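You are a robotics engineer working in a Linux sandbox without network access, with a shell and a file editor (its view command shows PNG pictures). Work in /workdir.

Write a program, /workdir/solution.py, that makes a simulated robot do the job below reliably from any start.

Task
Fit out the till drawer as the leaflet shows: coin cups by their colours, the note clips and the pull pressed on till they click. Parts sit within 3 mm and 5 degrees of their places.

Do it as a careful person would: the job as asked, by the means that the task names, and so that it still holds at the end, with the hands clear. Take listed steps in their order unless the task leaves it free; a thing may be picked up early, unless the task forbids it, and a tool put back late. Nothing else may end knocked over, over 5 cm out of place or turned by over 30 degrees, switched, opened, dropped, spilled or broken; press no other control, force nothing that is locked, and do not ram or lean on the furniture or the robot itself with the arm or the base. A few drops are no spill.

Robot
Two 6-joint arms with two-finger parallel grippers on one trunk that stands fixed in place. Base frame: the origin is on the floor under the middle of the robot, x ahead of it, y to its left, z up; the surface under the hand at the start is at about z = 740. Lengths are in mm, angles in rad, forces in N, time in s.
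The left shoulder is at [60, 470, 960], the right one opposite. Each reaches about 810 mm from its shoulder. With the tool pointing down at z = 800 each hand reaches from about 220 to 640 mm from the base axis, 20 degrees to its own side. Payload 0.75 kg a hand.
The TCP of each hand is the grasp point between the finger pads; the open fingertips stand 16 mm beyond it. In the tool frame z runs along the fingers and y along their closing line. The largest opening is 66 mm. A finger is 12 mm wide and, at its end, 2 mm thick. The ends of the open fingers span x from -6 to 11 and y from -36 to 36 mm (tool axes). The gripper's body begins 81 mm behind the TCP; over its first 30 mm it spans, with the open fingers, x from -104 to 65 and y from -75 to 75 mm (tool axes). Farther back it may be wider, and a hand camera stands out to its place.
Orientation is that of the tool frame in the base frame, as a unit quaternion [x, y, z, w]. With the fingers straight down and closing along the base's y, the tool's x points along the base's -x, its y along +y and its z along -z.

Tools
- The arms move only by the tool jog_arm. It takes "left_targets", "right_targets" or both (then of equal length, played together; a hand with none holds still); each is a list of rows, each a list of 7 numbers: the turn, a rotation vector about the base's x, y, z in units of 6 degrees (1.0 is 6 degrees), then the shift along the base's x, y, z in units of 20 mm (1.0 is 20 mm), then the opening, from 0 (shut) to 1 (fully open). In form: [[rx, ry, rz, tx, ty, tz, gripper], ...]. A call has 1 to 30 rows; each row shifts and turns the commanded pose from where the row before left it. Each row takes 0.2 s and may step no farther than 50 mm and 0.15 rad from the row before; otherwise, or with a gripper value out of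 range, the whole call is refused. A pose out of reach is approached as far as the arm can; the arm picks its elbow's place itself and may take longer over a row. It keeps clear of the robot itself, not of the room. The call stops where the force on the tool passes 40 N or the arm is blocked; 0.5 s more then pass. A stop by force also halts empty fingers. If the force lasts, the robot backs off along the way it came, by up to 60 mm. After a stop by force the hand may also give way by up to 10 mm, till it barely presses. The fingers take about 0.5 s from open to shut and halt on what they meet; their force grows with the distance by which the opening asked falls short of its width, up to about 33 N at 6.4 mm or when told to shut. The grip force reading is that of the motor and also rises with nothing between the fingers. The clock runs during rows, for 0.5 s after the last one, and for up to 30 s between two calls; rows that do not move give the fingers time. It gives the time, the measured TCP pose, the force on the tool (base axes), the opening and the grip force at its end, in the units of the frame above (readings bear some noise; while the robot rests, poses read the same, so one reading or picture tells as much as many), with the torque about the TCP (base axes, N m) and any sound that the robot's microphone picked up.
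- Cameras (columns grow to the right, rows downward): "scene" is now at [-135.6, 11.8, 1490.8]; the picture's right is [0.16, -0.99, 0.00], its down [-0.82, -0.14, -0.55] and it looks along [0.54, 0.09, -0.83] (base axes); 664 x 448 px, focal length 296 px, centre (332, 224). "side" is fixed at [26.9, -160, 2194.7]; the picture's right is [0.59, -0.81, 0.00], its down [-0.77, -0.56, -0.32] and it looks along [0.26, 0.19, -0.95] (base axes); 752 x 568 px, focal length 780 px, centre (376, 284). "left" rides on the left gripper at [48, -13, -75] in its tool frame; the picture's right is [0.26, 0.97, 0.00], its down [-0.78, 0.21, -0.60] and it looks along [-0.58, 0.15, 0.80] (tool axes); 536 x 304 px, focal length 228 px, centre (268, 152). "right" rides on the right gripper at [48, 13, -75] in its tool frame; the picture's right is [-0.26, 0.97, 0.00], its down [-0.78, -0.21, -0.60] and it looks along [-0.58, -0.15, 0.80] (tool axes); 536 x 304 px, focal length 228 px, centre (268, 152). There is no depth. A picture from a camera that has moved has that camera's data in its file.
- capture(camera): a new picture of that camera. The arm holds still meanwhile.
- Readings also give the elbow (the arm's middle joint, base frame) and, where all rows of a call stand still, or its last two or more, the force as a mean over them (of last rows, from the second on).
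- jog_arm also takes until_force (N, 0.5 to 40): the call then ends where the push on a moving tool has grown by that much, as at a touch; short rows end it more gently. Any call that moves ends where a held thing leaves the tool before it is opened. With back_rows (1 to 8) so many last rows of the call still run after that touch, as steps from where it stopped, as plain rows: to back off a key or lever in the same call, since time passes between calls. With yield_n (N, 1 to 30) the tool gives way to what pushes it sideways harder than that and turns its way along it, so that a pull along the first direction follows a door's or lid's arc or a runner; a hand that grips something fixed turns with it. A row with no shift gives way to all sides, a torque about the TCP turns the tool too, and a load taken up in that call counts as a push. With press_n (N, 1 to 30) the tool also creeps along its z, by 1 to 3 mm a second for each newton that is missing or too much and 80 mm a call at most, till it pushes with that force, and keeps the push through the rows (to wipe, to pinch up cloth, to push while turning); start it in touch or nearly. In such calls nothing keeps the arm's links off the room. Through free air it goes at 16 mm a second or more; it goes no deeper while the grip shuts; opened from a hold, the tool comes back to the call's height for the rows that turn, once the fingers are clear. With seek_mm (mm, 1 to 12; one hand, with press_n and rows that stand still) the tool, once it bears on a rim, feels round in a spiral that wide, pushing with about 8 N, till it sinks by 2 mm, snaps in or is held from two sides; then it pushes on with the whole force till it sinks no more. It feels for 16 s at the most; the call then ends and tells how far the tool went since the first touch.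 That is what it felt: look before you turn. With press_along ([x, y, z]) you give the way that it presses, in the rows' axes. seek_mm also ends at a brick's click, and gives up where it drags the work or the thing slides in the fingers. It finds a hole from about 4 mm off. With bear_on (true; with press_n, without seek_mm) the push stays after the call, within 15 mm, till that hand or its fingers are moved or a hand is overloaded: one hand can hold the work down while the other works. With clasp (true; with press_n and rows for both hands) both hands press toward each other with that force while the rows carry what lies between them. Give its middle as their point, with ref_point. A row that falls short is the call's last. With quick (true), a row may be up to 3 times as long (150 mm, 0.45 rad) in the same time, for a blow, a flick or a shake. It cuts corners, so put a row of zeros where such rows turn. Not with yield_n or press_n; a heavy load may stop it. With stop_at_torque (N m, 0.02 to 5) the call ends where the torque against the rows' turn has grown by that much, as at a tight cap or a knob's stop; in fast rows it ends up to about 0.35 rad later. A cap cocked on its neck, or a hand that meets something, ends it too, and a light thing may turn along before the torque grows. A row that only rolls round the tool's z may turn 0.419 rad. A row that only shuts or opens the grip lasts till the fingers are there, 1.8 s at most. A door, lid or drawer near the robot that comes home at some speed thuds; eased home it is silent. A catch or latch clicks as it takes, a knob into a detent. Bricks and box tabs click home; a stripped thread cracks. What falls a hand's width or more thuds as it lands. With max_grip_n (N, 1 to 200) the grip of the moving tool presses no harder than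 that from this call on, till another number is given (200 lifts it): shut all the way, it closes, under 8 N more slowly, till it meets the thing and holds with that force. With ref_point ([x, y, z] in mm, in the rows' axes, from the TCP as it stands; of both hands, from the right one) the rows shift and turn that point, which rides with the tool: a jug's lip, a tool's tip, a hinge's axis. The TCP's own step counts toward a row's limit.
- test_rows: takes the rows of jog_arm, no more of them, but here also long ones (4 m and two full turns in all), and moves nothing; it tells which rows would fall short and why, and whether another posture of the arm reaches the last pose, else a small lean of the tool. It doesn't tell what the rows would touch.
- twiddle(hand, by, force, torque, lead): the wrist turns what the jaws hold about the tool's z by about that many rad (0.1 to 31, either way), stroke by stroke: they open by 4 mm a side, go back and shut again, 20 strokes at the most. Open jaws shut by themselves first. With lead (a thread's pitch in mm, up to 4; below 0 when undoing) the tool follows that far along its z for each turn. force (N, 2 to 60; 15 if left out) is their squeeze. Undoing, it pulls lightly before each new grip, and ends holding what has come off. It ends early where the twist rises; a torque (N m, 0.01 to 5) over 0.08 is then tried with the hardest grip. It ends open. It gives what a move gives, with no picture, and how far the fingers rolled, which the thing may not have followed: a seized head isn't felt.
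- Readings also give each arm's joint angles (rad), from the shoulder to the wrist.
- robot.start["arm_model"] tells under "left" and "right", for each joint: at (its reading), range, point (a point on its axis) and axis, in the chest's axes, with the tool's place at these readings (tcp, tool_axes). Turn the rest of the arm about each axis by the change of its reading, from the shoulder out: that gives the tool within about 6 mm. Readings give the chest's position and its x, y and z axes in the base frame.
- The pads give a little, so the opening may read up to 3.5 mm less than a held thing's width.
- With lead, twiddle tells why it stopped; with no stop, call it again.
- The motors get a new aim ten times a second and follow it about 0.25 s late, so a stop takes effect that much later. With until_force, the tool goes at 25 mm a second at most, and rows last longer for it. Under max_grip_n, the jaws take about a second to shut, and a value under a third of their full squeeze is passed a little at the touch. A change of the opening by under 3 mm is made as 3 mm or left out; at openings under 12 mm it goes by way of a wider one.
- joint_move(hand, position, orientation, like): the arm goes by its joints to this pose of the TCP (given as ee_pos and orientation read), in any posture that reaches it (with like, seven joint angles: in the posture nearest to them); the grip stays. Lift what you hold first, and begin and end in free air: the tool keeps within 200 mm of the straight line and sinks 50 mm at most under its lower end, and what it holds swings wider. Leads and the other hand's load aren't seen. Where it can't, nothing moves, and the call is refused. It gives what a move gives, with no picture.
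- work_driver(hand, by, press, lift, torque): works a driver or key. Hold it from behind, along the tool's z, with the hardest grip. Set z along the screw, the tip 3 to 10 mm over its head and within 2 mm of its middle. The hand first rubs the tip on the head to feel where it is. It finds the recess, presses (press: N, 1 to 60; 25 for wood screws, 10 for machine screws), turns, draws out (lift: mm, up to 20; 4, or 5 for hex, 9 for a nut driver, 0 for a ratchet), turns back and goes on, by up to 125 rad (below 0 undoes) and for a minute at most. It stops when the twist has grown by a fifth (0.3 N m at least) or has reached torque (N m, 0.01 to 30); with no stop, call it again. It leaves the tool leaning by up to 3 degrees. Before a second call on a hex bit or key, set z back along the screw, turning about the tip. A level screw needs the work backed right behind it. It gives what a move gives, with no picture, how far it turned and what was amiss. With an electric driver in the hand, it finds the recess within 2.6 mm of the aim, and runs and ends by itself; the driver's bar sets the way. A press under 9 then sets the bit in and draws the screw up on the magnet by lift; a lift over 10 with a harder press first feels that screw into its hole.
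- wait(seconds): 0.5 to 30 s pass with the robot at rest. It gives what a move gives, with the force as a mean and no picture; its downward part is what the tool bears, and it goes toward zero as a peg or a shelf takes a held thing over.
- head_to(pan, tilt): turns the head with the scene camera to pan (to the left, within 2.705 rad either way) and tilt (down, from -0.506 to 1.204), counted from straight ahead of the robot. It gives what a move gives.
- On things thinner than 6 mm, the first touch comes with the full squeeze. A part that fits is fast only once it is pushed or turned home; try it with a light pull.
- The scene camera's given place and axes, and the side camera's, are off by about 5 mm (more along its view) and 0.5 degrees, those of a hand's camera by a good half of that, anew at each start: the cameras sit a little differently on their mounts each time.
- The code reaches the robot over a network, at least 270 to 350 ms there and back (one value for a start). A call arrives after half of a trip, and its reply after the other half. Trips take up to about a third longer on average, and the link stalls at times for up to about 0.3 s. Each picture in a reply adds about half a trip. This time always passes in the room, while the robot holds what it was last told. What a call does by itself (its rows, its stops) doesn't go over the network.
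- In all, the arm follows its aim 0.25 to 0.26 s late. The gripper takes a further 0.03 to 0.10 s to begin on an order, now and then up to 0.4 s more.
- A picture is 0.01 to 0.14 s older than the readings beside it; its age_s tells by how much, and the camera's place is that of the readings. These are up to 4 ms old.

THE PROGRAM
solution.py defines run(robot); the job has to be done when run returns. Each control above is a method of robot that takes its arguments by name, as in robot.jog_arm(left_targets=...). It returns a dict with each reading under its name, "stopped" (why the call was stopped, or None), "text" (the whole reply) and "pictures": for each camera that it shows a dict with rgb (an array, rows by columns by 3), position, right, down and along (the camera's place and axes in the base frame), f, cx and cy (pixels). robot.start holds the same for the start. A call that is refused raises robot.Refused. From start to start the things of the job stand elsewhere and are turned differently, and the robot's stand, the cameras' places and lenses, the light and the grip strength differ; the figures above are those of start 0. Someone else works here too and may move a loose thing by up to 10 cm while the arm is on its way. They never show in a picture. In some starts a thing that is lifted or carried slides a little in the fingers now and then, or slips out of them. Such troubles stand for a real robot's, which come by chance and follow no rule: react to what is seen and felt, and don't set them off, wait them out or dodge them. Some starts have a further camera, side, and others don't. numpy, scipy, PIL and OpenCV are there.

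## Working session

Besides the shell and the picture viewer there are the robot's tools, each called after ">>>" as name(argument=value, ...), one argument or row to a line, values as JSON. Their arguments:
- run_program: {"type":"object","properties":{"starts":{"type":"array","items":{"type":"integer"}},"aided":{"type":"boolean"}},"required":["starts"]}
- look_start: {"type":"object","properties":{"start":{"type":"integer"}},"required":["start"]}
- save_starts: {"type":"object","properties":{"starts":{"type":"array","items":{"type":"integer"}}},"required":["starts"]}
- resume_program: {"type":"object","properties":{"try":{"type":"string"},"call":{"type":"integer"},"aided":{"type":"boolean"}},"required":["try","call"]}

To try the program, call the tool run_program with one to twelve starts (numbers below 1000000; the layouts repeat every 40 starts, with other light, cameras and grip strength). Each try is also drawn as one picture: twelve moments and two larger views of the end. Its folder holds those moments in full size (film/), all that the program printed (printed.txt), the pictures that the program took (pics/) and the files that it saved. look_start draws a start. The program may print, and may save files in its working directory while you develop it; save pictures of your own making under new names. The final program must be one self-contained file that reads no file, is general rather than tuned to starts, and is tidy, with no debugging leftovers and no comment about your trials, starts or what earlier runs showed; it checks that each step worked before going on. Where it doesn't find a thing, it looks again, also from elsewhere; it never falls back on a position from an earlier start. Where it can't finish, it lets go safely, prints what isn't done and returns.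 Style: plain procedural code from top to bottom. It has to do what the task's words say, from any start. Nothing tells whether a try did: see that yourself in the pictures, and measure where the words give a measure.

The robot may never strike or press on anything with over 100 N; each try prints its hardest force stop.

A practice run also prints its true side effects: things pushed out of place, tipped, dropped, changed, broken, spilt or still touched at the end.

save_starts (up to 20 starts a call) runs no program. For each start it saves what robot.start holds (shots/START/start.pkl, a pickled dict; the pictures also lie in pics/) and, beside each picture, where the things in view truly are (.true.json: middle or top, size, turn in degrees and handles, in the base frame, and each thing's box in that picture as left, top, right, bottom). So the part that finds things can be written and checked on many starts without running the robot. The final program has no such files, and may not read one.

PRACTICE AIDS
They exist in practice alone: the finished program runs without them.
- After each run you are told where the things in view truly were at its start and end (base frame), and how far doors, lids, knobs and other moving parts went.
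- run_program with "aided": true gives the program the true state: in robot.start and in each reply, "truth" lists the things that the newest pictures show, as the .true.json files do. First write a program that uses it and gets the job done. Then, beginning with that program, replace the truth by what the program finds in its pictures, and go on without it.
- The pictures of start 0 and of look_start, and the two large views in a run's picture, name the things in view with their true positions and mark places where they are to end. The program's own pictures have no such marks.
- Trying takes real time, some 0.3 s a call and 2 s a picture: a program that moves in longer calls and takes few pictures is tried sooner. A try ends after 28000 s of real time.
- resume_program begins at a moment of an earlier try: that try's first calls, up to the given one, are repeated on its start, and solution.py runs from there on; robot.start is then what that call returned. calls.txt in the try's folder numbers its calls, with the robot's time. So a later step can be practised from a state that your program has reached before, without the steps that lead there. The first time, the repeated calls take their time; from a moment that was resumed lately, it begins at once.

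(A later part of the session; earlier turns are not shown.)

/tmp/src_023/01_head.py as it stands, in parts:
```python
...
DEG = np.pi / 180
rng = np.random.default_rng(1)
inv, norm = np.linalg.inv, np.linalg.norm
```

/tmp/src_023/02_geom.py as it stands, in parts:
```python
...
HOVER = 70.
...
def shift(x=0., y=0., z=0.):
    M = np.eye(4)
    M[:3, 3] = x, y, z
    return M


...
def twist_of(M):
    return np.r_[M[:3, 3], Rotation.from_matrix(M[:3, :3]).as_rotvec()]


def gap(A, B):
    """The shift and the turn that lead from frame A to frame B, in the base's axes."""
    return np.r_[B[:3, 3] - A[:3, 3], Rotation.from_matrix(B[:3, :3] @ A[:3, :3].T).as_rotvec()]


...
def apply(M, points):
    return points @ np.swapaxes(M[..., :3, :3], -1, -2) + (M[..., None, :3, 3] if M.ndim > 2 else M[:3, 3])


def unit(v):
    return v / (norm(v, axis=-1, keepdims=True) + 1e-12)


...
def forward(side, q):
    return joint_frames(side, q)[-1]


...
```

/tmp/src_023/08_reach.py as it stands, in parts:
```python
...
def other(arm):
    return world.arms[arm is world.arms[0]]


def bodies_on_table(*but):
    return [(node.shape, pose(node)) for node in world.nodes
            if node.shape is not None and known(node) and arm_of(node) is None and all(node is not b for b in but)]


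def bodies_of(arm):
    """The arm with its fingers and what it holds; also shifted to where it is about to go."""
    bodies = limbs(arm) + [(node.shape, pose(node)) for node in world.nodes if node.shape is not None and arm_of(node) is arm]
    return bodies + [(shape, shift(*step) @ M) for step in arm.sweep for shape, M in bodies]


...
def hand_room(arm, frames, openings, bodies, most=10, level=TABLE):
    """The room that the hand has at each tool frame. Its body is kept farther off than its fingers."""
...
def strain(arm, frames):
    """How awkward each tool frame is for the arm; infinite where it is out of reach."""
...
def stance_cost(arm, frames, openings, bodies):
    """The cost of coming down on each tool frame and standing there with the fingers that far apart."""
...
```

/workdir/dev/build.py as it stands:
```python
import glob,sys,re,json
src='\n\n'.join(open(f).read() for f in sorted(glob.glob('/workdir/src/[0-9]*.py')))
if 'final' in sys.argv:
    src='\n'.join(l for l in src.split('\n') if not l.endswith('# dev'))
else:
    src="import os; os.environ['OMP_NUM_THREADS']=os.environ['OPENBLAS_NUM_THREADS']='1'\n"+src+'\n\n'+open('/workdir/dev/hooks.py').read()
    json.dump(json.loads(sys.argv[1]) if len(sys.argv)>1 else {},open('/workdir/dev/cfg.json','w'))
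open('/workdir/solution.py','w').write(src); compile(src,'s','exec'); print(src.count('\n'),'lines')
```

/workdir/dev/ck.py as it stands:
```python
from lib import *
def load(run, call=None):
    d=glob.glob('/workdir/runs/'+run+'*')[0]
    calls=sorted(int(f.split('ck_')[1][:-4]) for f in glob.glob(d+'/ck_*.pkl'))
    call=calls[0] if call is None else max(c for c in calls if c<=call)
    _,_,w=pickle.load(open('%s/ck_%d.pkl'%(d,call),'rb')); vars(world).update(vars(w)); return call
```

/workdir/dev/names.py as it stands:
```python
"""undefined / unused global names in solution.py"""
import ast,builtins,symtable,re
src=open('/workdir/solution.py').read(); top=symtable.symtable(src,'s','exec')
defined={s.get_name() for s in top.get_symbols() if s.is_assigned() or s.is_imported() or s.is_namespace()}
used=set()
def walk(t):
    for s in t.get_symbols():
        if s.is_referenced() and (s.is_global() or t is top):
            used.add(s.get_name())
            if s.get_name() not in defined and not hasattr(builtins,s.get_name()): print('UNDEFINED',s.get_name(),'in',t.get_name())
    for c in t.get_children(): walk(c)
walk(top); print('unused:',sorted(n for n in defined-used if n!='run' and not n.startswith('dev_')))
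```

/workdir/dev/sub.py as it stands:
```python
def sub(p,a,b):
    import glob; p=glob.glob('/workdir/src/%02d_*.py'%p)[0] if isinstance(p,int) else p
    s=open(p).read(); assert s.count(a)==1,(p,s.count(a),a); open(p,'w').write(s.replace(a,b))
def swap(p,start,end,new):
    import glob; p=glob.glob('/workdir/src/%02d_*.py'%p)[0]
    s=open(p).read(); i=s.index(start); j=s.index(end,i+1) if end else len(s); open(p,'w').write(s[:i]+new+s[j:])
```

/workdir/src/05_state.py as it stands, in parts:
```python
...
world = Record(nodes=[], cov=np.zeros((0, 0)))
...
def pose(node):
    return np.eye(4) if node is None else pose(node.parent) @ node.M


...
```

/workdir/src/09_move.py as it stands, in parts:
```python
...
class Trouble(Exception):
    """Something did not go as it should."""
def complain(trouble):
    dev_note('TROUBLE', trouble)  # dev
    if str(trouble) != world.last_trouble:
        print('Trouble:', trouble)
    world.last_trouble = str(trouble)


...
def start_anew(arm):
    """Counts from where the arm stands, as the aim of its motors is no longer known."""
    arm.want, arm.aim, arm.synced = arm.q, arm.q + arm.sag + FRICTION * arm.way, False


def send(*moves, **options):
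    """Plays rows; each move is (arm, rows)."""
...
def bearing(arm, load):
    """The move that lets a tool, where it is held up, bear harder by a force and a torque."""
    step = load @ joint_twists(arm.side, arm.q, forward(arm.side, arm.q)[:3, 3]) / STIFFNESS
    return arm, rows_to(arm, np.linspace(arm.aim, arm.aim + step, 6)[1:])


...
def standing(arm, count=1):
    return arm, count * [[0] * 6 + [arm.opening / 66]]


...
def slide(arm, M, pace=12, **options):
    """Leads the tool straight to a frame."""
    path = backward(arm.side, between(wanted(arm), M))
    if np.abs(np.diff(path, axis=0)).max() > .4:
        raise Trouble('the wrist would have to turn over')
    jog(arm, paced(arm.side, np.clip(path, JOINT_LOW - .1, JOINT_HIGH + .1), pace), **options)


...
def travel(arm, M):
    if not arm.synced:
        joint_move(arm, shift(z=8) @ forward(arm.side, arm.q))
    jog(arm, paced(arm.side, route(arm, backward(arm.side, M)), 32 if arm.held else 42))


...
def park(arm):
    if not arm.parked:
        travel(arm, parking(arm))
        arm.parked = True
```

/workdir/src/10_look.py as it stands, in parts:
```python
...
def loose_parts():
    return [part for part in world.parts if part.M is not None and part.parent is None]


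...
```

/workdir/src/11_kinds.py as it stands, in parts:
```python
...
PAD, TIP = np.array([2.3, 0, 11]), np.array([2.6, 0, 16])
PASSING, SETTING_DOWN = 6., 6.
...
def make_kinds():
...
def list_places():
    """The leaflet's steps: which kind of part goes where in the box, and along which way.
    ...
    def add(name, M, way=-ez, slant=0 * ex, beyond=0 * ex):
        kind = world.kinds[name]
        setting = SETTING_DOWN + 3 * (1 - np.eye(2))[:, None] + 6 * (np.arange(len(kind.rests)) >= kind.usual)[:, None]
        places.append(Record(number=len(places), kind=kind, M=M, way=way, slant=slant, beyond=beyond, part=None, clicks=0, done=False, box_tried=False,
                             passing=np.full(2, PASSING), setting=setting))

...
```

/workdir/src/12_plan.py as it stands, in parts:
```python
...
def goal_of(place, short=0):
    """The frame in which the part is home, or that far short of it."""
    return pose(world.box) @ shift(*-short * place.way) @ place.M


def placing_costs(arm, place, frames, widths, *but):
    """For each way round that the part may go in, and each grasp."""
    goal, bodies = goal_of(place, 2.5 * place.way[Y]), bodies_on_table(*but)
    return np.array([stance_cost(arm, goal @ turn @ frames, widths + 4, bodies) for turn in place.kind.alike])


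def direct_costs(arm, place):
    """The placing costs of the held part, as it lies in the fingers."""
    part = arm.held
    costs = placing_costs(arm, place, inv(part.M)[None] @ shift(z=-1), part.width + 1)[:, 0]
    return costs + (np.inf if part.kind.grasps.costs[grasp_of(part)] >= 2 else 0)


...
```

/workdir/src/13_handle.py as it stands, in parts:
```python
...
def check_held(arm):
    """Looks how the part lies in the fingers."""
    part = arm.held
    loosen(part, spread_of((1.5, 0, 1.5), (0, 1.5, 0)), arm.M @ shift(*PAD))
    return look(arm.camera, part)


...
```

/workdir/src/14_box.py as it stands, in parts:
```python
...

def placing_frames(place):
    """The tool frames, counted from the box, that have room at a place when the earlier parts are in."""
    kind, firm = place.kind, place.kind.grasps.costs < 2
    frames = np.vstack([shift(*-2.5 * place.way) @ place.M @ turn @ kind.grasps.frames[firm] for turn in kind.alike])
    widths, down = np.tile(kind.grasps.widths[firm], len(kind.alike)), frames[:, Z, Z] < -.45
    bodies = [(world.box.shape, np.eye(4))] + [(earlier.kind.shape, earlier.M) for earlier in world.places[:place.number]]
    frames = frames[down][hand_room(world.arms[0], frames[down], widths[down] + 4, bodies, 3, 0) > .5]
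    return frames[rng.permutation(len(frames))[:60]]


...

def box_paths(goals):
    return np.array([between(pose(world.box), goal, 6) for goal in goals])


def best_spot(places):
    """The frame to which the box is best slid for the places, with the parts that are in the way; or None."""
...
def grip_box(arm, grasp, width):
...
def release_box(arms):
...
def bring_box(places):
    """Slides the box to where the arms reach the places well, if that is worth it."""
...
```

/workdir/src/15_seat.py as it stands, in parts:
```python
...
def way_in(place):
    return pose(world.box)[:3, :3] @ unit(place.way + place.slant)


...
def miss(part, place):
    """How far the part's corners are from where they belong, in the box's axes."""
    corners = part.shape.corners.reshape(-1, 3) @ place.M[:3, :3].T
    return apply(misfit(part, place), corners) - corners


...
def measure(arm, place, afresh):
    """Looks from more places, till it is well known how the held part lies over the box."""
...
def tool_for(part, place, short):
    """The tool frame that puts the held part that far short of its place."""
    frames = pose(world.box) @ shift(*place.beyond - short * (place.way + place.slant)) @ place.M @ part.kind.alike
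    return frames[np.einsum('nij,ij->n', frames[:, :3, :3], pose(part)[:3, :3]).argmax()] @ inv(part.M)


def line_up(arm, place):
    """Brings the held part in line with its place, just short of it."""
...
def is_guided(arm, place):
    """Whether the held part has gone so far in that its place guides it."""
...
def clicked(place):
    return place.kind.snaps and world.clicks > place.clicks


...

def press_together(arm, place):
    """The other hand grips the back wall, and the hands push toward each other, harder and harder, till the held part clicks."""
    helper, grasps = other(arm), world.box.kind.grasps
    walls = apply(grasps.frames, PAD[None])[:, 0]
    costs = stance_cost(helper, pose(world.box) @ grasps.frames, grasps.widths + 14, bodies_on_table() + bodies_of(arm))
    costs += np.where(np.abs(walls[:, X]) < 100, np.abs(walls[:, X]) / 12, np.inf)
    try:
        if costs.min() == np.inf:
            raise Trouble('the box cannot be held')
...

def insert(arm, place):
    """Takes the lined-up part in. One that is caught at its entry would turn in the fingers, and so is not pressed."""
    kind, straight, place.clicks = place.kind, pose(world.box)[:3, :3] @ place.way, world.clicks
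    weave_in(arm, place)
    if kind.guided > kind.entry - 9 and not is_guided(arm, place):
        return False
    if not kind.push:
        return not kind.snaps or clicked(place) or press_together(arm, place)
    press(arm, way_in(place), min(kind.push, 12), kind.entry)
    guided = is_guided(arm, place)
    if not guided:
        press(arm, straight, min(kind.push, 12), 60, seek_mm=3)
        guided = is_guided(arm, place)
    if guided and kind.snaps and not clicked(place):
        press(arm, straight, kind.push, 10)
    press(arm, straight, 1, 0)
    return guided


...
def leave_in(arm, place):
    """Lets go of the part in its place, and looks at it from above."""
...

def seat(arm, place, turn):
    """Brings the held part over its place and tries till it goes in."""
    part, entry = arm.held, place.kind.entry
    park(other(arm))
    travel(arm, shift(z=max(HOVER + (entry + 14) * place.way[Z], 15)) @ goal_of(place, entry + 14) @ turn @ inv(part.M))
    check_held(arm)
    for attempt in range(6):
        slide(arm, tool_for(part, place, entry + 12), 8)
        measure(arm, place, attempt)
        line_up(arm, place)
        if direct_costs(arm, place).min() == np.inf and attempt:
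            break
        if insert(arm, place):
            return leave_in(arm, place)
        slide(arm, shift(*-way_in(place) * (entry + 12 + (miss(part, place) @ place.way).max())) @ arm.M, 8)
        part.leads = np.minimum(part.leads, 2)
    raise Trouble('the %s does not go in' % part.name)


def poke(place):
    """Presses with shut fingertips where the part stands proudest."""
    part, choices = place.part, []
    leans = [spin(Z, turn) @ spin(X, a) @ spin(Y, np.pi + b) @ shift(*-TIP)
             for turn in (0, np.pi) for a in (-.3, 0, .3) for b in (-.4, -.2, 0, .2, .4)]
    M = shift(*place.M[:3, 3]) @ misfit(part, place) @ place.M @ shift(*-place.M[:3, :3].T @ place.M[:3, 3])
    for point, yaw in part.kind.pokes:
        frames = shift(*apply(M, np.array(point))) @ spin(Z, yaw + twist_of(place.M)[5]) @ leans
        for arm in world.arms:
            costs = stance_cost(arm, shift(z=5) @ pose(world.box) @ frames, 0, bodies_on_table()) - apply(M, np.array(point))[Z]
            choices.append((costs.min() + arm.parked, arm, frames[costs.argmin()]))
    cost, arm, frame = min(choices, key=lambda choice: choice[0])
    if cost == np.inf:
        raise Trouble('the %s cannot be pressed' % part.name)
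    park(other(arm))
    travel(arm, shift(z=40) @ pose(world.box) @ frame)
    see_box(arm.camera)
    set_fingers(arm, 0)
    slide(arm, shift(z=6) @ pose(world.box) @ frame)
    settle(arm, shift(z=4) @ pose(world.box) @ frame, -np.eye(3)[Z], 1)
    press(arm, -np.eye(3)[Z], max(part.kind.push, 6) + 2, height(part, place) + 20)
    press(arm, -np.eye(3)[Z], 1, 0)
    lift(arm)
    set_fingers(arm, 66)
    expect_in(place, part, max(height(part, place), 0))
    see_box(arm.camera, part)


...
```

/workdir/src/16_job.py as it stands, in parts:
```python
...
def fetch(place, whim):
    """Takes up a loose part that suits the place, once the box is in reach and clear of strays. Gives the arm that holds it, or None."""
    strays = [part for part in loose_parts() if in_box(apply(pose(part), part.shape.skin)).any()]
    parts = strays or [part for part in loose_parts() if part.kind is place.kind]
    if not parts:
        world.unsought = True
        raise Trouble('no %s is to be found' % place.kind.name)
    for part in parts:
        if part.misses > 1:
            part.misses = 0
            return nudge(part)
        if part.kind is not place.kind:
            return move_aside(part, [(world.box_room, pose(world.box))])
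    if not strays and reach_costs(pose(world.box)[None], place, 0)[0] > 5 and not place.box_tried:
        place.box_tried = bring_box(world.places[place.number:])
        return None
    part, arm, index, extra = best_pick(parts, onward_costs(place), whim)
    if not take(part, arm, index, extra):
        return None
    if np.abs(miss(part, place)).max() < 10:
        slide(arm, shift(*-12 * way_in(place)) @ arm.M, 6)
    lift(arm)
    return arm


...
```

>>> run_program(
  starts=[82,83,84,85,90,95,96,80,86,87],
  aided=true,
)

```text
start 82: the program ran to its end; ended at 353 s after 181 calls; force stops 0; side effects: none; picture: runs/034_start82/film.png
truly, at the start (base frame, mm): till drawer box middle [483.0, -128.0, 767.0], turned 167.0 degrees; long divider middle [403.0, -370.0, 757.0], turned -5.0 degrees; long divider middle [400.0, -407.0, 757.0], turned -5.0 degrees; short divider middle [397.0, -445.0, 757.0], turned -5.0 degrees; short divider middle [394.0, -483.0, 757.0], turned -5.0 degrees; short divider middle [391.0, -521.0, 757.0], turned -5.0 degrees; oak front middle [407.0, -327.0, 767.0], turned 175.0 degrees; coin cup middle [385.0, 243.0, 760.0], turned -85.0 degrees; coin cup middle [356.0, 325.0, 760.0], turned -4.0 degrees; coin cup middle [423.0, 53.0, 760.0], turned 62.0 degrees; coin cup middle [320.0, 165.0, 760.0], turned -104.0 degrees; coin cup middle [436.0, 377.0, 760.0], turned -80.0 degrees; coin cup middle [292.0, 301.0, 760.0], turned 32.0 degrees; coin cup middle [323.0, 95.0, 760.0], turned -76.0 degrees; coin cup middle [474.0, 207.0, 760.0], turned -159.0 degrees; brass pull middle [283.0, -28.0, 748.0], turned -83.0 degrees
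truly, at the end (base frame, mm): till drawer box middle [400.0, -70.0, 767.0], turned -173.0 degrees; long divider middle [403.0, -370.0, 757.0], turned -5.0 degrees; long divider middle [400.0, -407.0, 757.0], turned -5.0 degrees; short divider middle [397.0, -445.0, 757.0], turned -5.0 degrees; short divider middle [394.0, -483.0, 757.0], turned -5.0 degrees; short divider middle [391.0, -521.0, 757.0], turned -5.0 degrees; oak front middle [388.0, 35.0, 771.0], turned -173.0 degrees; coin cup middle [385.0, 243.0, 760.0], turned -85.0 degrees; coin cup middle [356.0, 325.0, 760.0], turned -4.0 degrees; coin cup middle [397.0, 165.0, 760.0], turned 169.0 degrees; coin cup middle [320.0, 165.0, 760.0], turned -104.0 degrees; coin cup middle [436.0, 377.0, 760.0], turned -80.0 degrees; coin cup middle [292.0, 301.0, 760.0], turned 32.0 degrees; coin cup middle [323.0, 96.0, 760.0], turned -75.0 degrees; coin cup middle [474.0, 207.0, 760.0], turned -159.0 degrees; brass pull middle [387.0, 48.0, 771.0], turned -173.0 degrees
SURVEY t=91 b 6 d 6 d 7 d? 2 d? 7 d? 5 f? 7 c 5 c 4 c 4 c 5 c? 4 c 5 c 5 c 4 p 5 unknown: []
5:252 18:340

start 83: the program ran to its end; ended at 364 s after 181 calls; force stops 0; side effects: none; picture: runs/034_start83/film.png
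truly, at the start (base frame, mm): till drawer box middle [554.0, 1.0, 767.0], turned -96.0 degrees; long divider middle [448.0, -268.0, 757.0], turned 0.0 degrees; long divider middle [448.0, -306.0, 757.0], turned 0.0 degrees; short divider middle [447.0, -344.0, 757.0], turned 0.0 degrees; short divider middle [447.0, -382.0, 757.0], turned 0.0 degrees; short divider middle [447.0, -420.0, 757.0], turned 0.0 degrees; oak front middle [448.0, -225.0, 767.0], turned 180.0 degrees; coin cup middle [397.0, 355.0, 760.0], turned -71.0 degrees; coin cup middle [391.0, 446.0, 760.0], turned 164.0 degrees; coin cup middle [440.0, 203.0, 760.0], turned -94.0 degrees; coin cup middle [310.0, 312.0, 760.0], turned -79.0 degrees; coin cup middle [398.0, 516.0, 760.0], turned -101.0 degrees; coin cup middle [316.0, 421.0, 760.0], turned -135.0 degrees; coin cup middle [308.0, 136.0, 760.0], turned -145.0 degrees; coin cup middle [389.0, 283.0, 760.0], turned -118.0 degrees; brass pull middle [303.0, -11.0, 748.0], turned -84.0 degrees
truly, at the end (base frame, mm): till drawer box middle [457.0, 4.0, 767.0], turned -94.0 degrees; long divider middle [448.0, -268.0, 757.0], turned 0.0 degrees; long divider middle [448.0, -306.0, 757.0], turned 0.0 degrees; short divider middle [447.0, -344.0, 757.0], turned 0.0 degrees; short divider middle [447.0, -382.0, 757.0], turned 0.0 degrees; short divider middle [447.0, -420.0, 757.0], turned 0.0 degrees; oak front middle [352.0, 11.0, 771.0], turned -94.0 degrees; coin cup middle [397.0, 355.0, 760.0], turned -71.0 degrees; coin cup middle [391.0, 446.0, 760.0], turned 164.0 degrees; coin cup middle [440.0, 203.0, 760.0], turned -94.0 degrees; coin cup middle [310.0, 312.0, 760.0], turned -79.0 degrees; coin cup middle [398.0, 516.0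, 760.0], turned -101.0 degrees; coin cup middle [316.0, 421.0, 760.0], turned -135.0 degrees; coin cup middle [308.0, 136.0, 760.0], turned -145.0 degrees; coin cup middle [389.0, 283.0, 760.0], turned -118.0 degrees; brass pull middle [339.0, 12.0, 771.0], turned -94.0 degrees
SURVEY t=100 b 7 d 5 d 6 d? 4 d? 2 d? 3 f 5 c 8 c 9 c 7 c 8 c 10 c? 8 c 7 c 8 p 6 unknown: []
5:201 18:352

start 84: the program ran to its end; ended at 750 s after 376 calls; force stops 0; side effects: till front on the floor; picture: runs/034_start84/film.png
truly, at the start (base frame, mm): till drawer box middle [547.0, -42.0, 767.0], turned -92.0 degrees; long divider middle [513.0, -280.0, 757.0], turned -2.0 degrees; long divider middle [512.0, -318.0, 757.0], turned -2.0 degrees; short divider middle [510.0, -356.0, 757.0], turned -2.0 degrees; short divider middle [509.0, -394.0, 757.0], turned -2.0 degrees; short divider middle [508.0, -432.0, 757.0], turned -2.0 degrees; oak front middle [515.0, -237.0, 767.0], turned 178.0 degrees; coin cup middle [529.0, 330.0, 760.0], turned -1.0 degrees; coin cup middle [434.0, 523.0, 760.0], turned 153.0 degrees; coin cup middle [466.0, 194.0, 760.0], turned -179.0 degrees; coin cup middle [397.0, 278.0, 760.0], turned -18.0 degrees; coin cup middle [619.0, 493.0, 760.0], turned 9.0 degrees; coin cup middle [454.0, 441.0, 760.0], turned -34.0 degrees; coin cup middle [405.0, 164.0, 760.0], turned -97.0 degrees; coin cup middle [470.0, 265.0, 760.0], turned -104.0 degrees; brass pull middle [383.0, 45.0, 748.0], turned -91.0 degrees
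truly, at the end (base frame, mm): till drawer box middle [473.0, -31.0, 767.0], turned -85.0 degrees; long divider middle [513.0, -280.0, 757.0], turned -2.0 degrees; long divider middle [512.0, -318.0, 757.0], turned -2.0 degrees; short divider middle [510.0, -356.0, 757.0], turned -2.0 degrees; short divider middle [509.0, -394.0, 757.0], turned -2.0 degrees; short divider middle [508.0, -432.0, 757.0], turned -2.0 degrees; oak front middle [431.0, 279.0, 6.0], turned 101.0 degrees; coin cup middle [529.0, 330.0, 760.0], turned -1.0 degrees; coin cup middle [434.0, 523.0, 760.0], turned 153.0 degrees; coin cup middle [466.0, 194.0, 760.0], turned -179.0 degrees; coin cup middle [419.0, 262.0, 760.0], turned -28.0 degrees; coin cup middle [619.0, 493.0, 760.0], turned 9.0 degrees; coin cup middle [454.0, 441.0, 760.0], turned -34.0 degrees; coin cup middle [405.0, 164.0, 760.0], turned -97.0 degrees; coin cup middle [470.0, 265.0, 760.0], turned -104.0 degrees; brass pull middle [408.0, 361.0, 748.0], turned 100.0 degrees
SURVEY t=112 b 4 d 4 d 5 d 6 d 5 d? 5 f? 4 c 4 c? 5 c 3 c 2 c 5 c 4 c 3 c 3 p 3 unknown: []
5:319 18!!:722

start 85: the program ran to its end; ended at 706 s after 399 calls; force stops 0; side effects: none; picture: runs/034_start85/film.png
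truly, at the start (base frame, mm): till drawer box middle [568.0, -48.0, 767.0], turned -87.0 degrees; long divider middle [518.0, -294.0, 757.0], turned 2.0 degrees; long divider middle [519.0, -332.0, 757.0], turned 2.0 degrees; short divider middle [521.0, -370.0, 757.0], turned 2.0 degrees; short divider middle [522.0, -408.0, 757.0], turned 2.0 degrees; short divider middle [524.0, -446.0, 757.0], turned 2.0 degrees; oak front middle [516.0, -251.0, 767.0], turned -178.0 degrees; coin cup middle [438.0, 345.0, 760.0], turned -108.0 degrees; coin cup middle [338.0, 367.0, 760.0], turned -64.0 degrees; coin cup middle [514.0, 148.0, 760.0], turned -85.0 degrees; coin cup middle [344.0, 235.0, 760.0], turned -120.0 degrees; coin cup middle [413.0, 423.0, 760.0], turned -54.0 degrees; coin cup middle [356.0, 297.0, 760.0], turned -96.0 degrees; coin cup middle [387.0, 140.0, 760.0], turned -69.0 degrees; coin cup middle [424.0, 230.0, 760.0], turned -106.0 degrees; brass pull middle [391.0, 29.0, 748.0], turned -94.0 degrees
truly, at the end (base frame, mm): till drawer box middle [473.0, -28.0, 767.0], turned -72.0 degrees; long divider middle [518.0, -294.0, 757.0], turned 2.0 degrees; long divider middle [519.0, -332.0, 757.0], turned 2.0 degrees; short divider middle [521.0, -370.0, 757.0], turned 2.0 degrees; short divider middle [522.0, -408.0, 757.0], turned 2.0 degrees; short divider middle [524.0, -446.0, 757.0], turned 2.0 degrees; oak front middle [373.0, -62.0, 771.0], turned -72.0 degrees; coin cup middle [438.0, 345.0, 760.0], turned -108.0 degrees; coin cup middle [338.0, 367.0, 760.0], turned -64.0 degrees; coin cup middle [451.0, 173.0, 760.0], turned -85.0 degrees; coin cup middle [344.0, 235.0, 760.0], turned -120.0 degrees; coin cup middle [413.0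, 423.0, 760.0], turned -54.0 degrees; coin cup middle [356.0, 297.0, 760.0], turned -96.0 degrees; coin cup middle [387.0, 140.0, 760.0], turned -69.0 degrees; coin cup middle [424.0, 230.0, 760.0], turned -106.0 degrees; brass pull middle [517.0, 419.0, 748.0], turned -14.0 degrees
SURVEY t=112 b 9 d 5 d 5 d? 4 d? 5 d? 6 f? 6 c 10 c 9 c 10 c 9 c 9 c 9 c 9 c 9 p 9 unknown: []
5:280 18!!:684

start 90: the program ran to its end; ended at 750 s after 391 calls; force stops 0; side effects: till pull is still touched; picture: runs/034_start90/film.png
truly, at the start (base frame, mm): till drawer box middle [481.0, -107.0, 767.0], turned -16.0 degrees; long divider middle [390.0, -330.0, 757.0], turned -5.0 degrees; long divider middle [386.0, -368.0, 757.0], turned -5.0 degrees; short divider middle [383.0, -406.0, 757.0], turned -5.0 degrees; short divider middle [395.0, -445.0, 757.0], turned -5.0 degrees; short divider middle [376.0, -481.0, 757.0], turned -5.0 degrees; oak front middle [394.0, -287.0, 767.0], turned 175.0 degrees; coin cup middle [392.0, 320.0, 760.0], turned -120.0 degrees; coin cup middle [320.0, 463.0, 760.0], turned 90.0 degrees; coin cup middle [454.0, 95.0, 760.0], turned 17.0 degrees; coin cup middle [383.0, 112.0, 760.0], turned -122.0 degrees; coin cup middle [396.0, 425.0, 760.0], turned 75.0 degrees; coin cup middle [308.0, 223.0, 760.0], turned -64.0 degrees; coin cup middle [282.0, 132.0, 760.0], turned -134.0 degrees; coin cup middle [424.0, 208.0, 760.0], turned -112.0 degrees; brass pull middle [274.0, 30.0, 748.0], turned -76.0 degrees
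truly, at the end (base frame, mm): till drawer box middle [420.0, -18.0, 767.0], turned -47.0 degrees; long divider middle [390.0, -330.0, 757.0], turned -5.0 degrees; long divider middle [386.0, -368.0, 757.0], turned -5.0 degrees; short divider middle [383.0, -406.0, 757.0], turned -5.0 degrees; short divider middle [395.0, -445.0, 757.0], turned -5.0 degrees; short divider middle [376.0, -481.0, 757.0], turned -5.0 degrees; oak front middle [344.0, -88.0, 843.0], turned -46.0 degrees; coin cup middle [392.0, 320.0, 760.0], turned -120.0 degrees; coin cup middle [320.0, 463.0, 760.0], turned 90.0 degrees; coin cup middle [578.0, 379.0, 760.0], turned 74.0 degrees; coin cup middle [291.0, 302.0, 760.0], turned -54.0 degrees; coin cup middle [396.0, 425.0, 760.0], turned 75.0 degrees; coin cup middle [308.0, 223.0, 760.0], turned -64.0 degrees; coin cup middle [282.0, 132.0, 760.0], turned -134.0 degrees; coin cup middle [424.0, 208.0, 760.0], turned -112.0 degrees; brass pull middle [332.0, -100.0, 844.0], turned 134.0 degrees
SURVEY t=104 b 0 d 1 d 1 d? 1 d? 1 d 2 f 0 c 1 c? 1 c 1 c 1 c 2 c 0 c 1 c 0 p 1 unknown: []
5:345 18!!:750

start 95: the program ran to its end; ended at 477 s after 244 calls; force stops 0; side effects: none; picture: runs/034_start95/film.png
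truly, at the start (base frame, mm): till drawer box middle [536.0, 59.0, 767.0], turned 93.0 degrees; long divider middle [502.0, -206.0, 757.0], turned 6.0 degrees; long divider middle [506.0, -244.0, 757.0], turned 6.0 degrees; short divider middle [510.0, -282.0, 757.0], turned 6.0 degrees; short divider middle [514.0, -319.0, 757.0], turned 6.0 degrees; short divider middle [518.0, -357.0, 757.0], turned 6.0 degrees; oak front middle [504.0, -163.0, 767.0], turned -174.0 degrees; coin cup middle [382.0, 397.0, 760.0], turned -125.0 degrees; coin cup middle [426.0, 562.0, 760.0], turned 179.0 degrees; coin cup middle [424.0, 272.0, 760.0], turned -92.0 degrees; coin cup middle [311.0, 319.0, 760.0], turned -81.0 degrees; coin cup middle [336.0, 486.0, 760.0], turned 141.0 degrees; coin cup middle [289.0, 403.0, 760.0], turned 48.0 degrees; coin cup middle [353.0, 175.0, 760.0], turned -114.0 degrees; coin cup middle [398.0, 337.0, 760.0], turned -80.0 degrees; brass pull middle [319.0, 34.0, 748.0], turned -80.0 degrees
truly, at the end (base frame, mm): till drawer box middle [416.0, 83.0, 767.0], turned 98.0 degrees; long divider middle [502.0, -206.0, 757.0], turned 6.0 degrees; long divider middle [506.0, -244.0, 757.0], turned 6.0 degrees; short divider middle [510.0, -282.0, 757.0], turned 6.0 degrees; short divider middle [514.0, -319.0, 757.0], turned 6.0 degrees; short divider middle [518.0, -357.0, 757.0], turned 6.0 degrees; oak front middle [520.0, 99.0, 771.0], turned 98.0 degrees; coin cup middle [382.0, 397.0, 760.0], turned -125.0 degrees; coin cup middle [426.0, 562.0, 760.0], turned 179.0 degrees; coin cup middle [430.0, 447.0, 760.0], turned 50.0 degrees; coin cup middle [311.0, 319.0, 760.0], turned -81.0 degrees; coin cup middle [336.0, 486.0,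 760.0], turned 141.0 degrees; coin cup middle [289.0, 403.0, 760.0], turned 48.0 degrees; coin cup middle [295.0, 554.0, 760.0], turned 49.0 degrees; coin cup middle [398.0, 337.0, 760.0], turned -80.0 degrees; brass pull middle [533.0, 101.0, 771.0], turned 98.0 degrees
SURVEY t=100 b 11 d 14 d 13 d? 13 d 13 d 13 f 12 c 9 c 9 c 10 c 9 c 8 c? 9 c 9 c 9 p 10 unknown: []
5:371 18:464

start 96: the program ran to its end; ended at 405 s after 201 calls; force stops 0; side effects: none; picture: runs/034_start96/film.png
truly, at the start (base frame, mm): till drawer box middle [483.0, -106.0, 767.0], turned -6.0 degrees; long divider middle [393.0, -364.0, 757.0], turned -6.0 degrees; long divider middle [387.0, -402.0, 757.0], turned -6.0 degrees; short divider middle [385.0, -440.0, 757.0], turned -6.0 degrees; short divider middle [381.0, -478.0, 757.0], turned -6.0 degrees; short divider middle [376.0, -515.0, 757.0], turned -6.0 degrees; oak front middle [396.0, -265.0, 763.0], turned 178.0 degrees; coin cup middle [450.0, 267.0, 760.0], turned -99.0 degrees; coin cup middle [462.0, 351.0, 760.0], turned 80.0 degrees; coin cup middle [437.0, 64.0, 760.0], turned -95.0 degrees; coin cup middle [307.0, 173.0, 760.0], turned -115.0 degrees; coin cup middle [368.0, 392.0, 760.0], turned 162.0 degrees; coin cup middle [342.0, 245.0, 760.0], turned -103.0 degrees; coin cup middle [309.0, 108.0, 760.0], turned 79.0 degrees; coin cup middle [519.0, 53.0, 760.0], turned 80.0 degrees; brass pull middle [288.0, -61.0, 748.0], turned -81.0 degrees
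truly, at the end (base frame, mm): till drawer box middle [458.0, -35.0, 767.0], turned -26.0 degrees; long divider middle [393.0, -364.0, 757.0], turned -6.0 degrees; long divider middle [387.0, -402.0, 757.0], turned -6.0 degrees; short divider middle [385.0, -440.0, 757.0], turned -6.0 degrees; short divider middle [381.0, -478.0, 757.0], turned -6.0 degrees; short divider middle [376.0, -515.0, 757.0], turned -6.0 degrees; oak front middle [411.0, -129.0, 771.0], turned -26.0 degrees; coin cup middle [450.0, 267.0, 760.0], turned -99.0 degrees; coin cup middle [462.0, 351.0, 760.0], turned 80.0 degrees; coin cup middle [412.0, 201.0, 760.0], turned -47.0 degrees; coin cup middle [307.0, 173.0, 760.0], turned -115.0 degrees; coin cup middle [368.0, 392.0, 760.0], turned 162.0 degrees; coin cup middle [342.0, 245.0, 760.0], turned -103.0 degrees; coin cup middle [309.0, 108.0, 760.0], turned 79.0 degrees; coin cup middle [528.0, 295.0, 760.0], turned 168.0 degrees; brass pull middle [406.0, -141.0, 771.0], turned -26.0 degrees
SURVEY t=106 b 2 d 2 d 1 d? 2 d? 2 d? 3 f 2 c 3 c 4 c 3 c 3 c? 3 c 3 c 4 c 2 p 2 unknown: []
5:298 18:392

start 80: the program ran to its end; ended at 688 s after 363 calls; force stops 0; side effects: none; picture: runs/034_start80/film.png
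truly, at the start (base frame, mm): till drawer box middle [541.0, -10.0, 767.0], turned -89.0 degrees; long divider middle [445.0, -248.0, 757.0], turned -5.0 degrees; long divider middle [441.0, -286.0, 757.0], turned -5.0 degrees; short divider middle [438.0, -324.0, 757.0], turned -5.0 degrees; short divider middle [434.0, -362.0, 757.0], turned -5.0 degrees; short divider middle [430.0, -400.0, 757.0], turned -5.0 degrees; oak front middle [449.0, -205.0, 767.0], turned 175.0 degrees; coin cup middle [412.0, 365.0, 760.0], turned -59.0 degrees; coin cup middle [412.0, 497.0, 760.0], turned 122.0 degrees; coin cup middle [333.0, 151.0, 760.0], turned -86.0 degrees; coin cup middle [351.0, 301.0, 760.0], turned -64.0 degrees; coin cup middle [493.0, 420.0, 760.0], turned -150.0 degrees; coin cup middle [331.0, 374.0, 760.0], turned 58.0 degrees; coin cup middle [360.0, 232.0, 760.0], turned -104.0 degrees; coin cup middle [452.0, 216.0, 760.0], turned -107.0 degrees; brass pull middle [346.0, 53.0, 748.0], turned -91.0 degrees
truly, at the end (base frame, mm): till drawer box middle [443.0, 21.0, 767.0], turned -80.0 degrees; long divider middle [445.0, -248.0, 757.0], turned -5.0 degrees; long divider middle [441.0, -286.0, 757.0], turned -5.0 degrees; short divider middle [438.0, -324.0, 757.0], turned -5.0 degrees; short divider middle [434.0, -362.0, 757.0], turned -5.0 degrees; short divider middle [430.0, -400.0, 757.0], turned -5.0 degrees; oak front middle [340.0, 2.0, 771.0], turned -80.0 degrees; coin cup middle [412.0, 365.0, 760.0], turned -59.0 degrees; coin cup middle [412.0, 497.0, 760.0], turned 122.0 degrees; coin cup middle [449.0, 311.0, 760.0], turned -93.0 degrees; coin cup middle [351.0, 301.0, 760.0], turned -64.0 degrees; coin cup middle [493.0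, 420.0, 760.0], turned -150.0 degrees; coin cup middle [331.0, 374.0, 760.0], turned 58.0 degrees; coin cup middle [360.0, 232.0, 760.0], turned -104.0 degrees; coin cup middle [452.0, 216.0, 760.0], turned -107.0 degrees; brass pull middle [591.0, -205.0, 748.0], turned -140.0 degrees
SURVEY t=103 b 2 d 4 d 4 d? 3 d? 4 d? 5 f? 3 c 2 c 2 c 2 c 2 c 2 c 3 c 2 c? 15 p 2 unknown: []
5:264 18!!:668

start 86: the program ran to its end; ended at 340 s after 177 calls; force stops 0; side effects: none; picture: runs/034_start86/film.png
truly, at the start (base frame, mm): till drawer box middle [462.0, -25.0, 767.0], turned -88.0 degrees; long divider middle [452.0, -248.0, 757.0], turned 1.0 degrees; long divider middle [453.0, -286.0, 757.0], turned 1.0 degrees; short divider middle [454.0, -324.0, 757.0], turned 1.0 degrees; short divider middle [455.0, -362.0, 757.0], turned 1.0 degrees; short divider middle [456.0, -400.0, 757.0], turned 1.0 degrees; oak front middle [452.0, -205.0, 767.0], turned -179.0 degrees; coin cup middle [435.0, 404.0, 760.0], turned -94.0 degrees; coin cup middle [349.0, 541.0, 760.0], turned -159.0 degrees; coin cup middle [290.0, 109.0, 760.0], turned -93.0 degrees; coin cup middle [292.0, 292.0, 760.0], turned -103.0 degrees; coin cup middle [538.0, 479.0, 760.0], turned 84.0 degrees; coin cup middle [338.0, 405.0, 760.0], turned 153.0 degrees; coin cup middle [369.0, 205.0, 760.0], turned 57.0 degrees; coin cup middle [398.0, 290.0, 760.0], turned 76.0 degrees; brass pull middle [292.0, 36.0, 748.0], turned -84.0 degrees
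truly, at the end (base frame, mm): till drawer box middle [454.0, 18.0, 767.0], turned -71.0 degrees; long divider middle [452.0, -248.0, 757.0], turned 1.0 degrees; long divider middle [453.0, -286.0, 757.0], turned 1.0 degrees; short divider middle [454.0, -324.0, 757.0], turned 1.0 degrees; short divider middle [455.0, -362.0, 757.0], turned 1.0 degrees; short divider middle [456.0, -400.0, 757.0], turned 1.0 degrees; oak front middle [354.0, -15.0, 771.0], turned -71.0 degrees; coin cup middle [435.0, 404.0, 760.0], turned -94.0 degrees; coin cup middle [349.0, 541.0, 760.0], turned -159.0 degrees; coin cup middle [285.0, 205.0, 760.0], turned -14.0 degrees; coin cup middle [292.0, 292.0, 760.0], turned -103.0 degrees; coin cup middle [538.0, 479.0, 760.0], turned 84.0 degrees; coin cup middle [338.0, 405.0, 760.0], turned 153.0 degrees; coin cup middle [369.0, 205.0, 760.0], turned 57.0 degrees; coin cup middle [398.0, 290.0, 760.0], turned 76.0 degrees; brass pull middle [342.0, -20.0, 771.0], turned -71.0 degrees
SURVEY t=104 b 1 d 2 d 1 d 1 d 1 d 2 f 1 c 3 c 3 c 1 c 2 c 3 c 3 c 2 c 2 p 1 unknown: []
5:251 18:328

start 87: the program ran to its end; ended at 686 s after 358 calls; force stops 0; side effects: none; picture: runs/034_start87/film.png
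truly, at the start (base frame, mm): till drawer box middle [570.0, 62.0, 767.0], turned -78.0 degrees; long divider middle [518.0, -198.0, 757.0], turned 5.0 degrees; long divider middle [521.0, -236.0, 757.0], turned 5.0 degrees; short divider middle [525.0, -274.0, 757.0], turned 5.0 degrees; short divider middle [529.0, -312.0, 757.0], turned 5.0 degrees; short divider middle [532.0, -349.0, 757.0], turned 5.0 degrees; oak front middle [514.0, -155.0, 767.0], turned -175.0 degrees; coin cup middle [421.0, 474.0, 760.0], turned 162.0 degrees; coin cup middle [331.0, 469.0, 760.0], turned 16.0 degrees; coin cup middle [417.0, 257.0, 760.0], turned -86.0 degrees; coin cup middle [338.0, 324.0, 760.0], turned -90.0 degrees; coin cup middle [342.0, 566.0, 760.0], turned 32.0 degrees; coin cup middle [324.0, 396.0, 760.0], turned -84.0 degrees; coin cup middle [332.0, 229.0, 760.0], turned -84.0 degrees; coin cup middle [419.0, 370.0, 760.0], turned -105.0 degrees; brass pull middle [367.0, 27.0, 748.0], turned -52.0 degrees
truly, at the end (base frame, mm): till drawer box middle [457.0, 60.0, 767.0], turned -82.0 degrees; long divider middle [518.0, -198.0, 757.0], turned 5.0 degrees; long divider middle [521.0, -236.0, 757.0], turned 5.0 degrees; short divider middle [525.0, -274.0, 757.0], turned 5.0 degrees; short divider middle [529.0, -312.0, 757.0], turned 5.0 degrees; short divider middle [532.0, -349.0, 757.0], turned 5.0 degrees; oak front middle [353.0, 45.0, 771.0], turned -82.0 degrees; coin cup middle [421.0, 474.0, 760.0], turned 162.0 degrees; coin cup middle [331.0, 469.0, 760.0], turned 16.0 degrees; coin cup middle [417.0, 257.0, 760.0], turned -86.0 degrees; coin cup middle [338.0, 324.0, 760.0], turned -90.0 degrees; coin cup middle [342.0, 566.0,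 760.0], turned 32.0 degrees; coin cup middle [324.0, 396.0, 760.0], turned -84.0 degrees; coin cup middle [332.0, 229.0, 760.0], turned -84.0 degrees; coin cup middle [419.0, 370.0, 760.0], turned -105.0 degrees; brass pull middle [494.0, 350.0, 748.0], turned 12.0 degrees
SURVEY t=116 b 8 d 7 d 7 d? 7 d? 5 d? 6 f? 7 c 11 c 10 c 9 c 9 c 11 c 10 c 8 c 10 p 6 unknown: []
5:256 18!!:666
```

```bash
cd /workdir/dev; python3 st.py 034 2>&1 | grep -v " -1 @" | cut -c1-420
```

```text
80 -2 @48 L49 L10 SLID2
80 5 @93 R12 a2 35/38 -0/-0 R(0/1)
80 18 @134 L10 a3 -1/-0 [163]!the box cannot be held! E0/1 E1/3 -0/0 a4 -1/-0 [189]!the box cannot be held! E4/10 E3/3 -1/0 a3 -1/-1 [217]!the box cannot be held! E4/3 E5/3 -1/-1 a3 -4/-4 [241]!the box cannot be held! E3/4 E9/2 -8/-7 a3 -1/-0 [265]!the box cannot be held! E7/2 E7/4 -2/-1 a3 -1/-1 [289]!the box cannot be held! E1/3 E4/3 -2/-1 [294]!the pull does not go in! [305]!a part slipped out of the! R10
82 -2 @41 L49 L10 SLID3
82 5 @86 R12 a3 33/34 -2/1 R(0/1)
82 18 @127 L10 a3 -1/-0 F15/6 F16/11 F25/14 *snap F23/18 E3/4 E3/4 1/1 R(0/2)
83 -2 @44 SLID1
83 5 @59 R12 a3 35/38 -1/0 R(0/0)
83 18 @98 [104]!the pull is not where it! R10 a2 -5/-4 a1 -1/-0 F10/14 F21/5 F17/8 *snap C27/17 E13/14 E5/11 -0/-0 R(-1/1)
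84 -2 @47 L10 SLID3
84 5 @77 R12 [98]!no clear way for the left! a3 35/42 a2 37/38 -1/0 R(1/1)
84 18 @147 L10 a3 -1/-0 [176]!the box cannot be held! E3/1 E2/2 -0/0 a3 -1/-1 [200]!the box cannot be held! E4/3 E5/2 -3/-3 a4 -1/-1 [226]!the box cannot be held! E6/2 E6/1 -2/-1 a3 -1/-1 [254]!the box cannot be held! E4/4 E3/5 -1/-1 a2 -2/-1 [276]!the box cannot be held! E3/2 E4/1 -2/-1 a3 -2/-1 [300]!the box cannot be held! E6/3 E3/1 -3/-3 [305]!the pull does not go in! L10 a1 -1/-1 [337]!the box cannot be held! E8
85 -2 @49 [58]!the red cup is not where! L10 SLID0
85 5 @94 R12 a4 36/36 -1/0 R(0/1)
85 18 @140 L10 a2 -2/-1 [174]!the box cannot be held! E5/2 E6/1 -2/-2 a2 [196]!the pull does not go in! L10 a2 -1/-1 [237]!the box cannot be held! E7/4 E5/1 -1/-1 a4 -5/-4 [270]!the box cannot be held! E11/3 E4/1 -9/-8 a2 -2/-2 [295]!the box cannot be held! E11/1 E5/1 -2/-1 a3 -1/-1 [323]!the box cannot be held! E4/1 E2/4 -1/-1 a3 -2/-1 [354]!the box cannot be held! E2/2 E3/1 -1/-1 a2 -1/-1 [381]!the box cannot be he
86 -2 @52 L49 SLID2
86 5 @82 R12 a5 37/38 -3/2 R(1/1)
86 18 @128 R10 a3 -0/0 F15/7 F21/12 C26/20 *snap C30/22 E9/13 E5/3 -1/0 R(-0/1)
87 -2 @52 L10 SLID4
87 5 @83 R12 a4 32/35 -2/1 R(0/1)
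87 18 @126 L10 a5 -0/0 [159]!the box cannot be held! E7/3 E4/2 -0/0 a2 -0/0 [181]!the box cannot be held! E4/2 E3/4 -1/0 a3 -6/-5 a3 -4/-3 [224]!the box cannot be held! E5/4 E1/1 -8/-7 a4 -1/0 [254]!the box cannot be held! E2/8 E4/1 -1/-1 a2 -0/0 [276]!the box cannot be held! E4/6 E3/2 -1/-0 [281]!the pull does not go in! a1 -3/-3 [299]!the box cannot be held! E3/3 E1/2 -3/-2 a4 0/1 [329]!the box cannot be held! E5/1
90 -2 @47 [56]!the red cup is not where! L32 L49 L10 SLID3 SLID2
90 5 @137 R12 a2 36/39 -0/-0 R(0/2)
90 18 @172 L10 a2 -1/-1 [203]!the box cannot be held! E6/2 E4/2 -3/-3 a2 -2/-1 [225]!the box cannot be held! E9/4 E5/1 -3/-2 a2 -1/-1 [247]!the box cannot be held! E3/3 E7/4 -5/-4 a2 -6/-6 a2 -2/-2 [286]!the box cannot be held! E4/2 E5/4 -5/-3 a3 -2/-1 [310]!the box cannot be held! E6/3 E4/1 -7/-6 [315]!the pull does not go in! a3 0/0 [333]!the box cannot be held! E2/2 E9/2 -0/0 a3 [356]!the pull does not go in! R10 
95 -2 @47 L49 L49 L16.4 L10 SLID3 SLID2
95 5 @137 R12 L12 a4 34/36 -2/-0 R(-0/0)
95 18 @188 L10 a4 -1/-1 F15/10 *snap F17/7 E7/5 E8/6 -1/-0 R(-1/-0)
96 -2 @48 L49 [69]!the fingers met something on the! L32 R10 SLID3
96 5 @114 R12 a1 36/37 -1/0 R(1/2)
96 18 @146 R10 a3 -1/-1 F15/9 F22/10 *snap C29/18 E2/8 E2/2 1/1 R(0/1)
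```

```bash
cd /workdir/dev; cat > p3.py <<'E'
from sub import *
swap(14,"def placing_frames","def box_paths",'''def roomy(frames, openings, place):
    """Some of the tool frames, counted from the box, that have room when the parts before the place are in."""
    bodies = [(world.box.shape, np.eye(4))] + [(earlier.kind.shape, earlier.M) for earlier in world.places[:place.number]]
    down = frames[:, Z, Z] < -.45
    frames = frames[down][hand_room(world.arms[0], frames[down], np.resize(openings, len(frames))[down], bodies, 3, 0) > .5]
    return frames[rng.permutation(len(frames))[:60]]


def reach_costs(spots, place, passing=PASSING):
    """How awkward a place is for the arms, with the box at each of the frames."""
    def least(arm, frames):
        frames = spots[:, None] @ frames
        return np.maximum(strain(arm, frames), strain(arm, shift(z=HOVER) @ frames) - 1).min(1, initial=40)

    kind, firm = place.kind, place.kind.grasps.costs < 2
    grasps = roomy(np.vstack([shift(*-2.5 * place.way) @ place.M @ turn @ kind.grasps.frames[firm] for turn in kind.alike]),
                   kind.grasps.widths[firm] + 4, place)
    sides = [np.sign(pose(part)[Y, 3]) for part in loose_parts() if part.kind is kind and abs(pose(part)[Y, 3]) > 170]
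    costs = np.array([least(arm, grasps) + passing * np.mean(np.array(sides or [0]) == -arm.side) for arm in world.arms])
    if place.way[Y]:
        holds = roomy(back_wall_grasps()[0], 26, place)
        costs += [least(other(arm), holds) for arm in world.arms]
    return costs.min(0)


''')
sub(12,'''def placing_costs(arm, place, frames, widths, *but):
    """For each way round that the part may go in, and each grasp."""
    goal, bodies = goal_of(place, 2.5 * place.way[Y]), bodies_on_table(*but)
    return np.array([stance_cost(arm, goal @ turn @ frames, widths + 4, bodies) for turn in place.kind.alike])
''','''def back_wall_grasps():
    """The grasps by which the box can be held against the pull, and their costs."""
    frames = world.box.kind.grasps.frames
    aside = np.abs(apply(frames, PAD[None])[:, 0, X])
    return frames[aside < 100], aside[aside < 100] / 25


def holding_costs(arm, *bodies):
    frames, costs = back_wall_grasps()
    return costs + stance_cost(arm, pose(world.box) @ frames, 24, bodies_on_table() + list(bodies))


def placing_costs(arm, place, frames, widths):
    """For each way round that the part may go in, and each grasp."""
    goal, bodies, holding = goal_of(place, 2.5 * place.way[Y]), bodies_on_table(), holding_costs(other(arm)).min() if place.way[Y] else 0
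    return holding + np.array([stance_cost(arm, goal @ turn @ frames, widths + 4, bodies) for turn in place.kind.alike])
''')
swap(15,"def press_together","def insert",'''def squeeze(arm, place):
    """The hands push toward each other, harder and harder, till the held part clicks; then they ease off."""
    helper = other(arm)
    line = unit((helper.M - arm.M)[:2, 3])
    try:
        for step in (10, 4, 4, 4, 4):
            if not clicked(place) and max(norm(gap(forward(a.side, a.q), forward(a.side, a.aim))[:3]) for a in world.arms) < 55:
                send(bearing(arm, step * np.r_[line, -.15, 0, 0, 0]), bearing(helper, step * np.r_[-.9 * line, -.2, 0, 0, 0]))
                dev_note('MARK', 'F%.0f/%.0f' % (-arm.load[:2] @ line, helper.load[:2] @ line))  # dev
        for force in (15, 20, 25, 30):
            if not clicked(place):
                send(standing(arm, 4), standing(helper, 4), press_n=force, clasp=True)
                dev_note('MARK', 'C%.0f/%.0f' % (-arm.load[:2] @ line, helper.load[:2] @ line))  # dev
    finally:
        for _ in range(3):
            send(*[bearing(a, .9 * a.load) for a in world.arms])
        dev_note('MARK', 'E%.0f/%.0f' % (norm(arm.load[:3]), norm(helper.load[:3])))  # dev
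        for a in world.arms:
            start_anew(a)


def press_against_hand(arm, place):
    """Presses the held part home while the other hand holds the box. A part that does not click is drawn back out."""
    helper, part = other(arm), arm.held
    costs = holding_costs(helper, *bodies_of(arm))
    if costs.min() == np.inf:
        return False
    try:
        grip_box(helper, back_wall_grasps()[0][costs.argmin()], 10)
        squeeze(arm, place)
    except Trouble as trouble:
        complain(trouble)
    if arm.held and not clicked(place):
        slide(arm, shift(*-16 * way_in(place)) @ arm.M, 4, learning=0)
    release_box([helper] * (helper.opening < 66))
    if not arm.held:
        raise Trouble('the %s is lost' % part.name)
    return is_guided(arm, place) and clicked(place)


''')
sub(15,"press_together(arm, place)","press_against_hand(arm, place)")
swap(15,"def seat(","def poke",'''def draw_out(arm, place):
    """Takes the held part back out of its place. False if it sticks there, so that the box comes along."""
    part, entry = arm.held, place.kind.entry
    for _ in range(3):
        slide(arm, shift(*-way_in(place) * (entry + 12 + (miss(part, place) @ place.way).max())) @ arm.M, 8)
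        is_guided(arm, place)
        if (miss(part, place) @ place.way).max() < -entry - 2:
            return True
    return False


def seat(arm, place, turn):
    """Brings the held part over its place and tries till it goes in."""
    part, entry = arm.held, place.kind.entry
    park(other(arm))
    travel(arm, shift(z=max(HOVER + (entry + 14) * place.way[Z], 15)) @ goal_of(place, entry + 14) @ turn @ inv(part.M))
    check_held(arm)
    for attempt in range(6):
        slide(arm, tool_for(part, place, entry + 12), 8)
        measure(arm, place, attempt)
        line_up(arm, place)
        if attempt and direct_costs(arm, place).min() == np.inf:
            break
        if insert(arm, place) or not draw_out(arm, place):
            return leave_in(arm, place)
        part.leads = np.minimum(part.leads, 2)
    raise Trouble('the %s does not go in' % part.name)


''')
sub(16,'''> 5 and not place.box_tried:
        place.box_tried = bring_box(world.places[place.number:])
''','''> 5 and place.box_tries <= whim:
        place.box_tries += bring_box(world.places[place.number:])
''')
sub(11,"box_tried=False","box_tries=0")
E
python3 p3.py; cd ..; python3 dev/build.py '{"steps":[5,18],"limit":400}'; cd dev; python3 names.py
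cat > t54.py <<'E'
"""pull step: feasibility with everything else in"""
from ck import *
import lib
def dev_note(*a): pass
lib.dev_note=dev_note
seen=set()
for d in sorted(glob.glob('/workdir/runs/0[23]*'))[::-1]:
    n=int(d.split('start')[1])%40
    if n in seen or not glob.glob(d+'/ck_*.pkl'): continue
    try:
        load(d.split('/')[-1]); world.table
    except Exception as e: continue
    seen.add(n)
    for name, kind in make_kinds().items(): vars(world.kinds[name]).update(vars(kind))
    world.places=list_places(); first=best_spot(world.places)
    if first: world.box.M=first[0]
    for p in world.parts: p.M=None
    for p,q in zip(world.parts[:18],world.places): p.parent=world.box; p.M=q.M
    place=world.places[18]; g=place.kind.grasps; firm=g.costs<2
    f=lambda:[round(float(placing_costs(a,place,g.frames[firm],g.widths[firm]).min()),1) for a in world.arms]
    out=[n,pose(world.box)[:2,3].round(),round(twist_of(pose(world.box))[5]/DEG),reach_costs(pose(world.box)[None],place,0),f()]
    s=best_spot([place])
    if s: world.box.M=s[0]; out+=['->',pose(world.box)[:2,3].round(),round(twist_of(pose(world.box))[5]/DEG),f()]
    print(*out,flush=True)
E
time python3 t54.py
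```

```text
2430 lines
unused: ['glob', 'sys']
16 [418. -88.] -19 [0.08] [inf, 3.1]
15 [442.  66.] 105 [2.92] [5.9, inf] -> [421. 134.] 102 [4.3, inf]
10 [444. -72.] -17 [0.07] [inf, 3.0]
7 [439.  50.] -82 [0.36] [inf, 4.7]
6 [362.   8.] -86 [0.08] [4.8, 3.0]
5 [466.  33.] -76 [0.32] [inf, 4.7]
4 [482.   7.] -81 [3.16] [inf, 7.4] -> [517.  35.] -61 [inf, 4.9]
3 [412.   8.] -80 [0.2] [inf, 4.4]
2 [380. -76.] -177 [0.06] [2.5, inf]
0 [462.  26.] -69 [0.21] [inf, 4.5]
real	0m32.445s
user	0m32.125s
sys	0m0.248s
```

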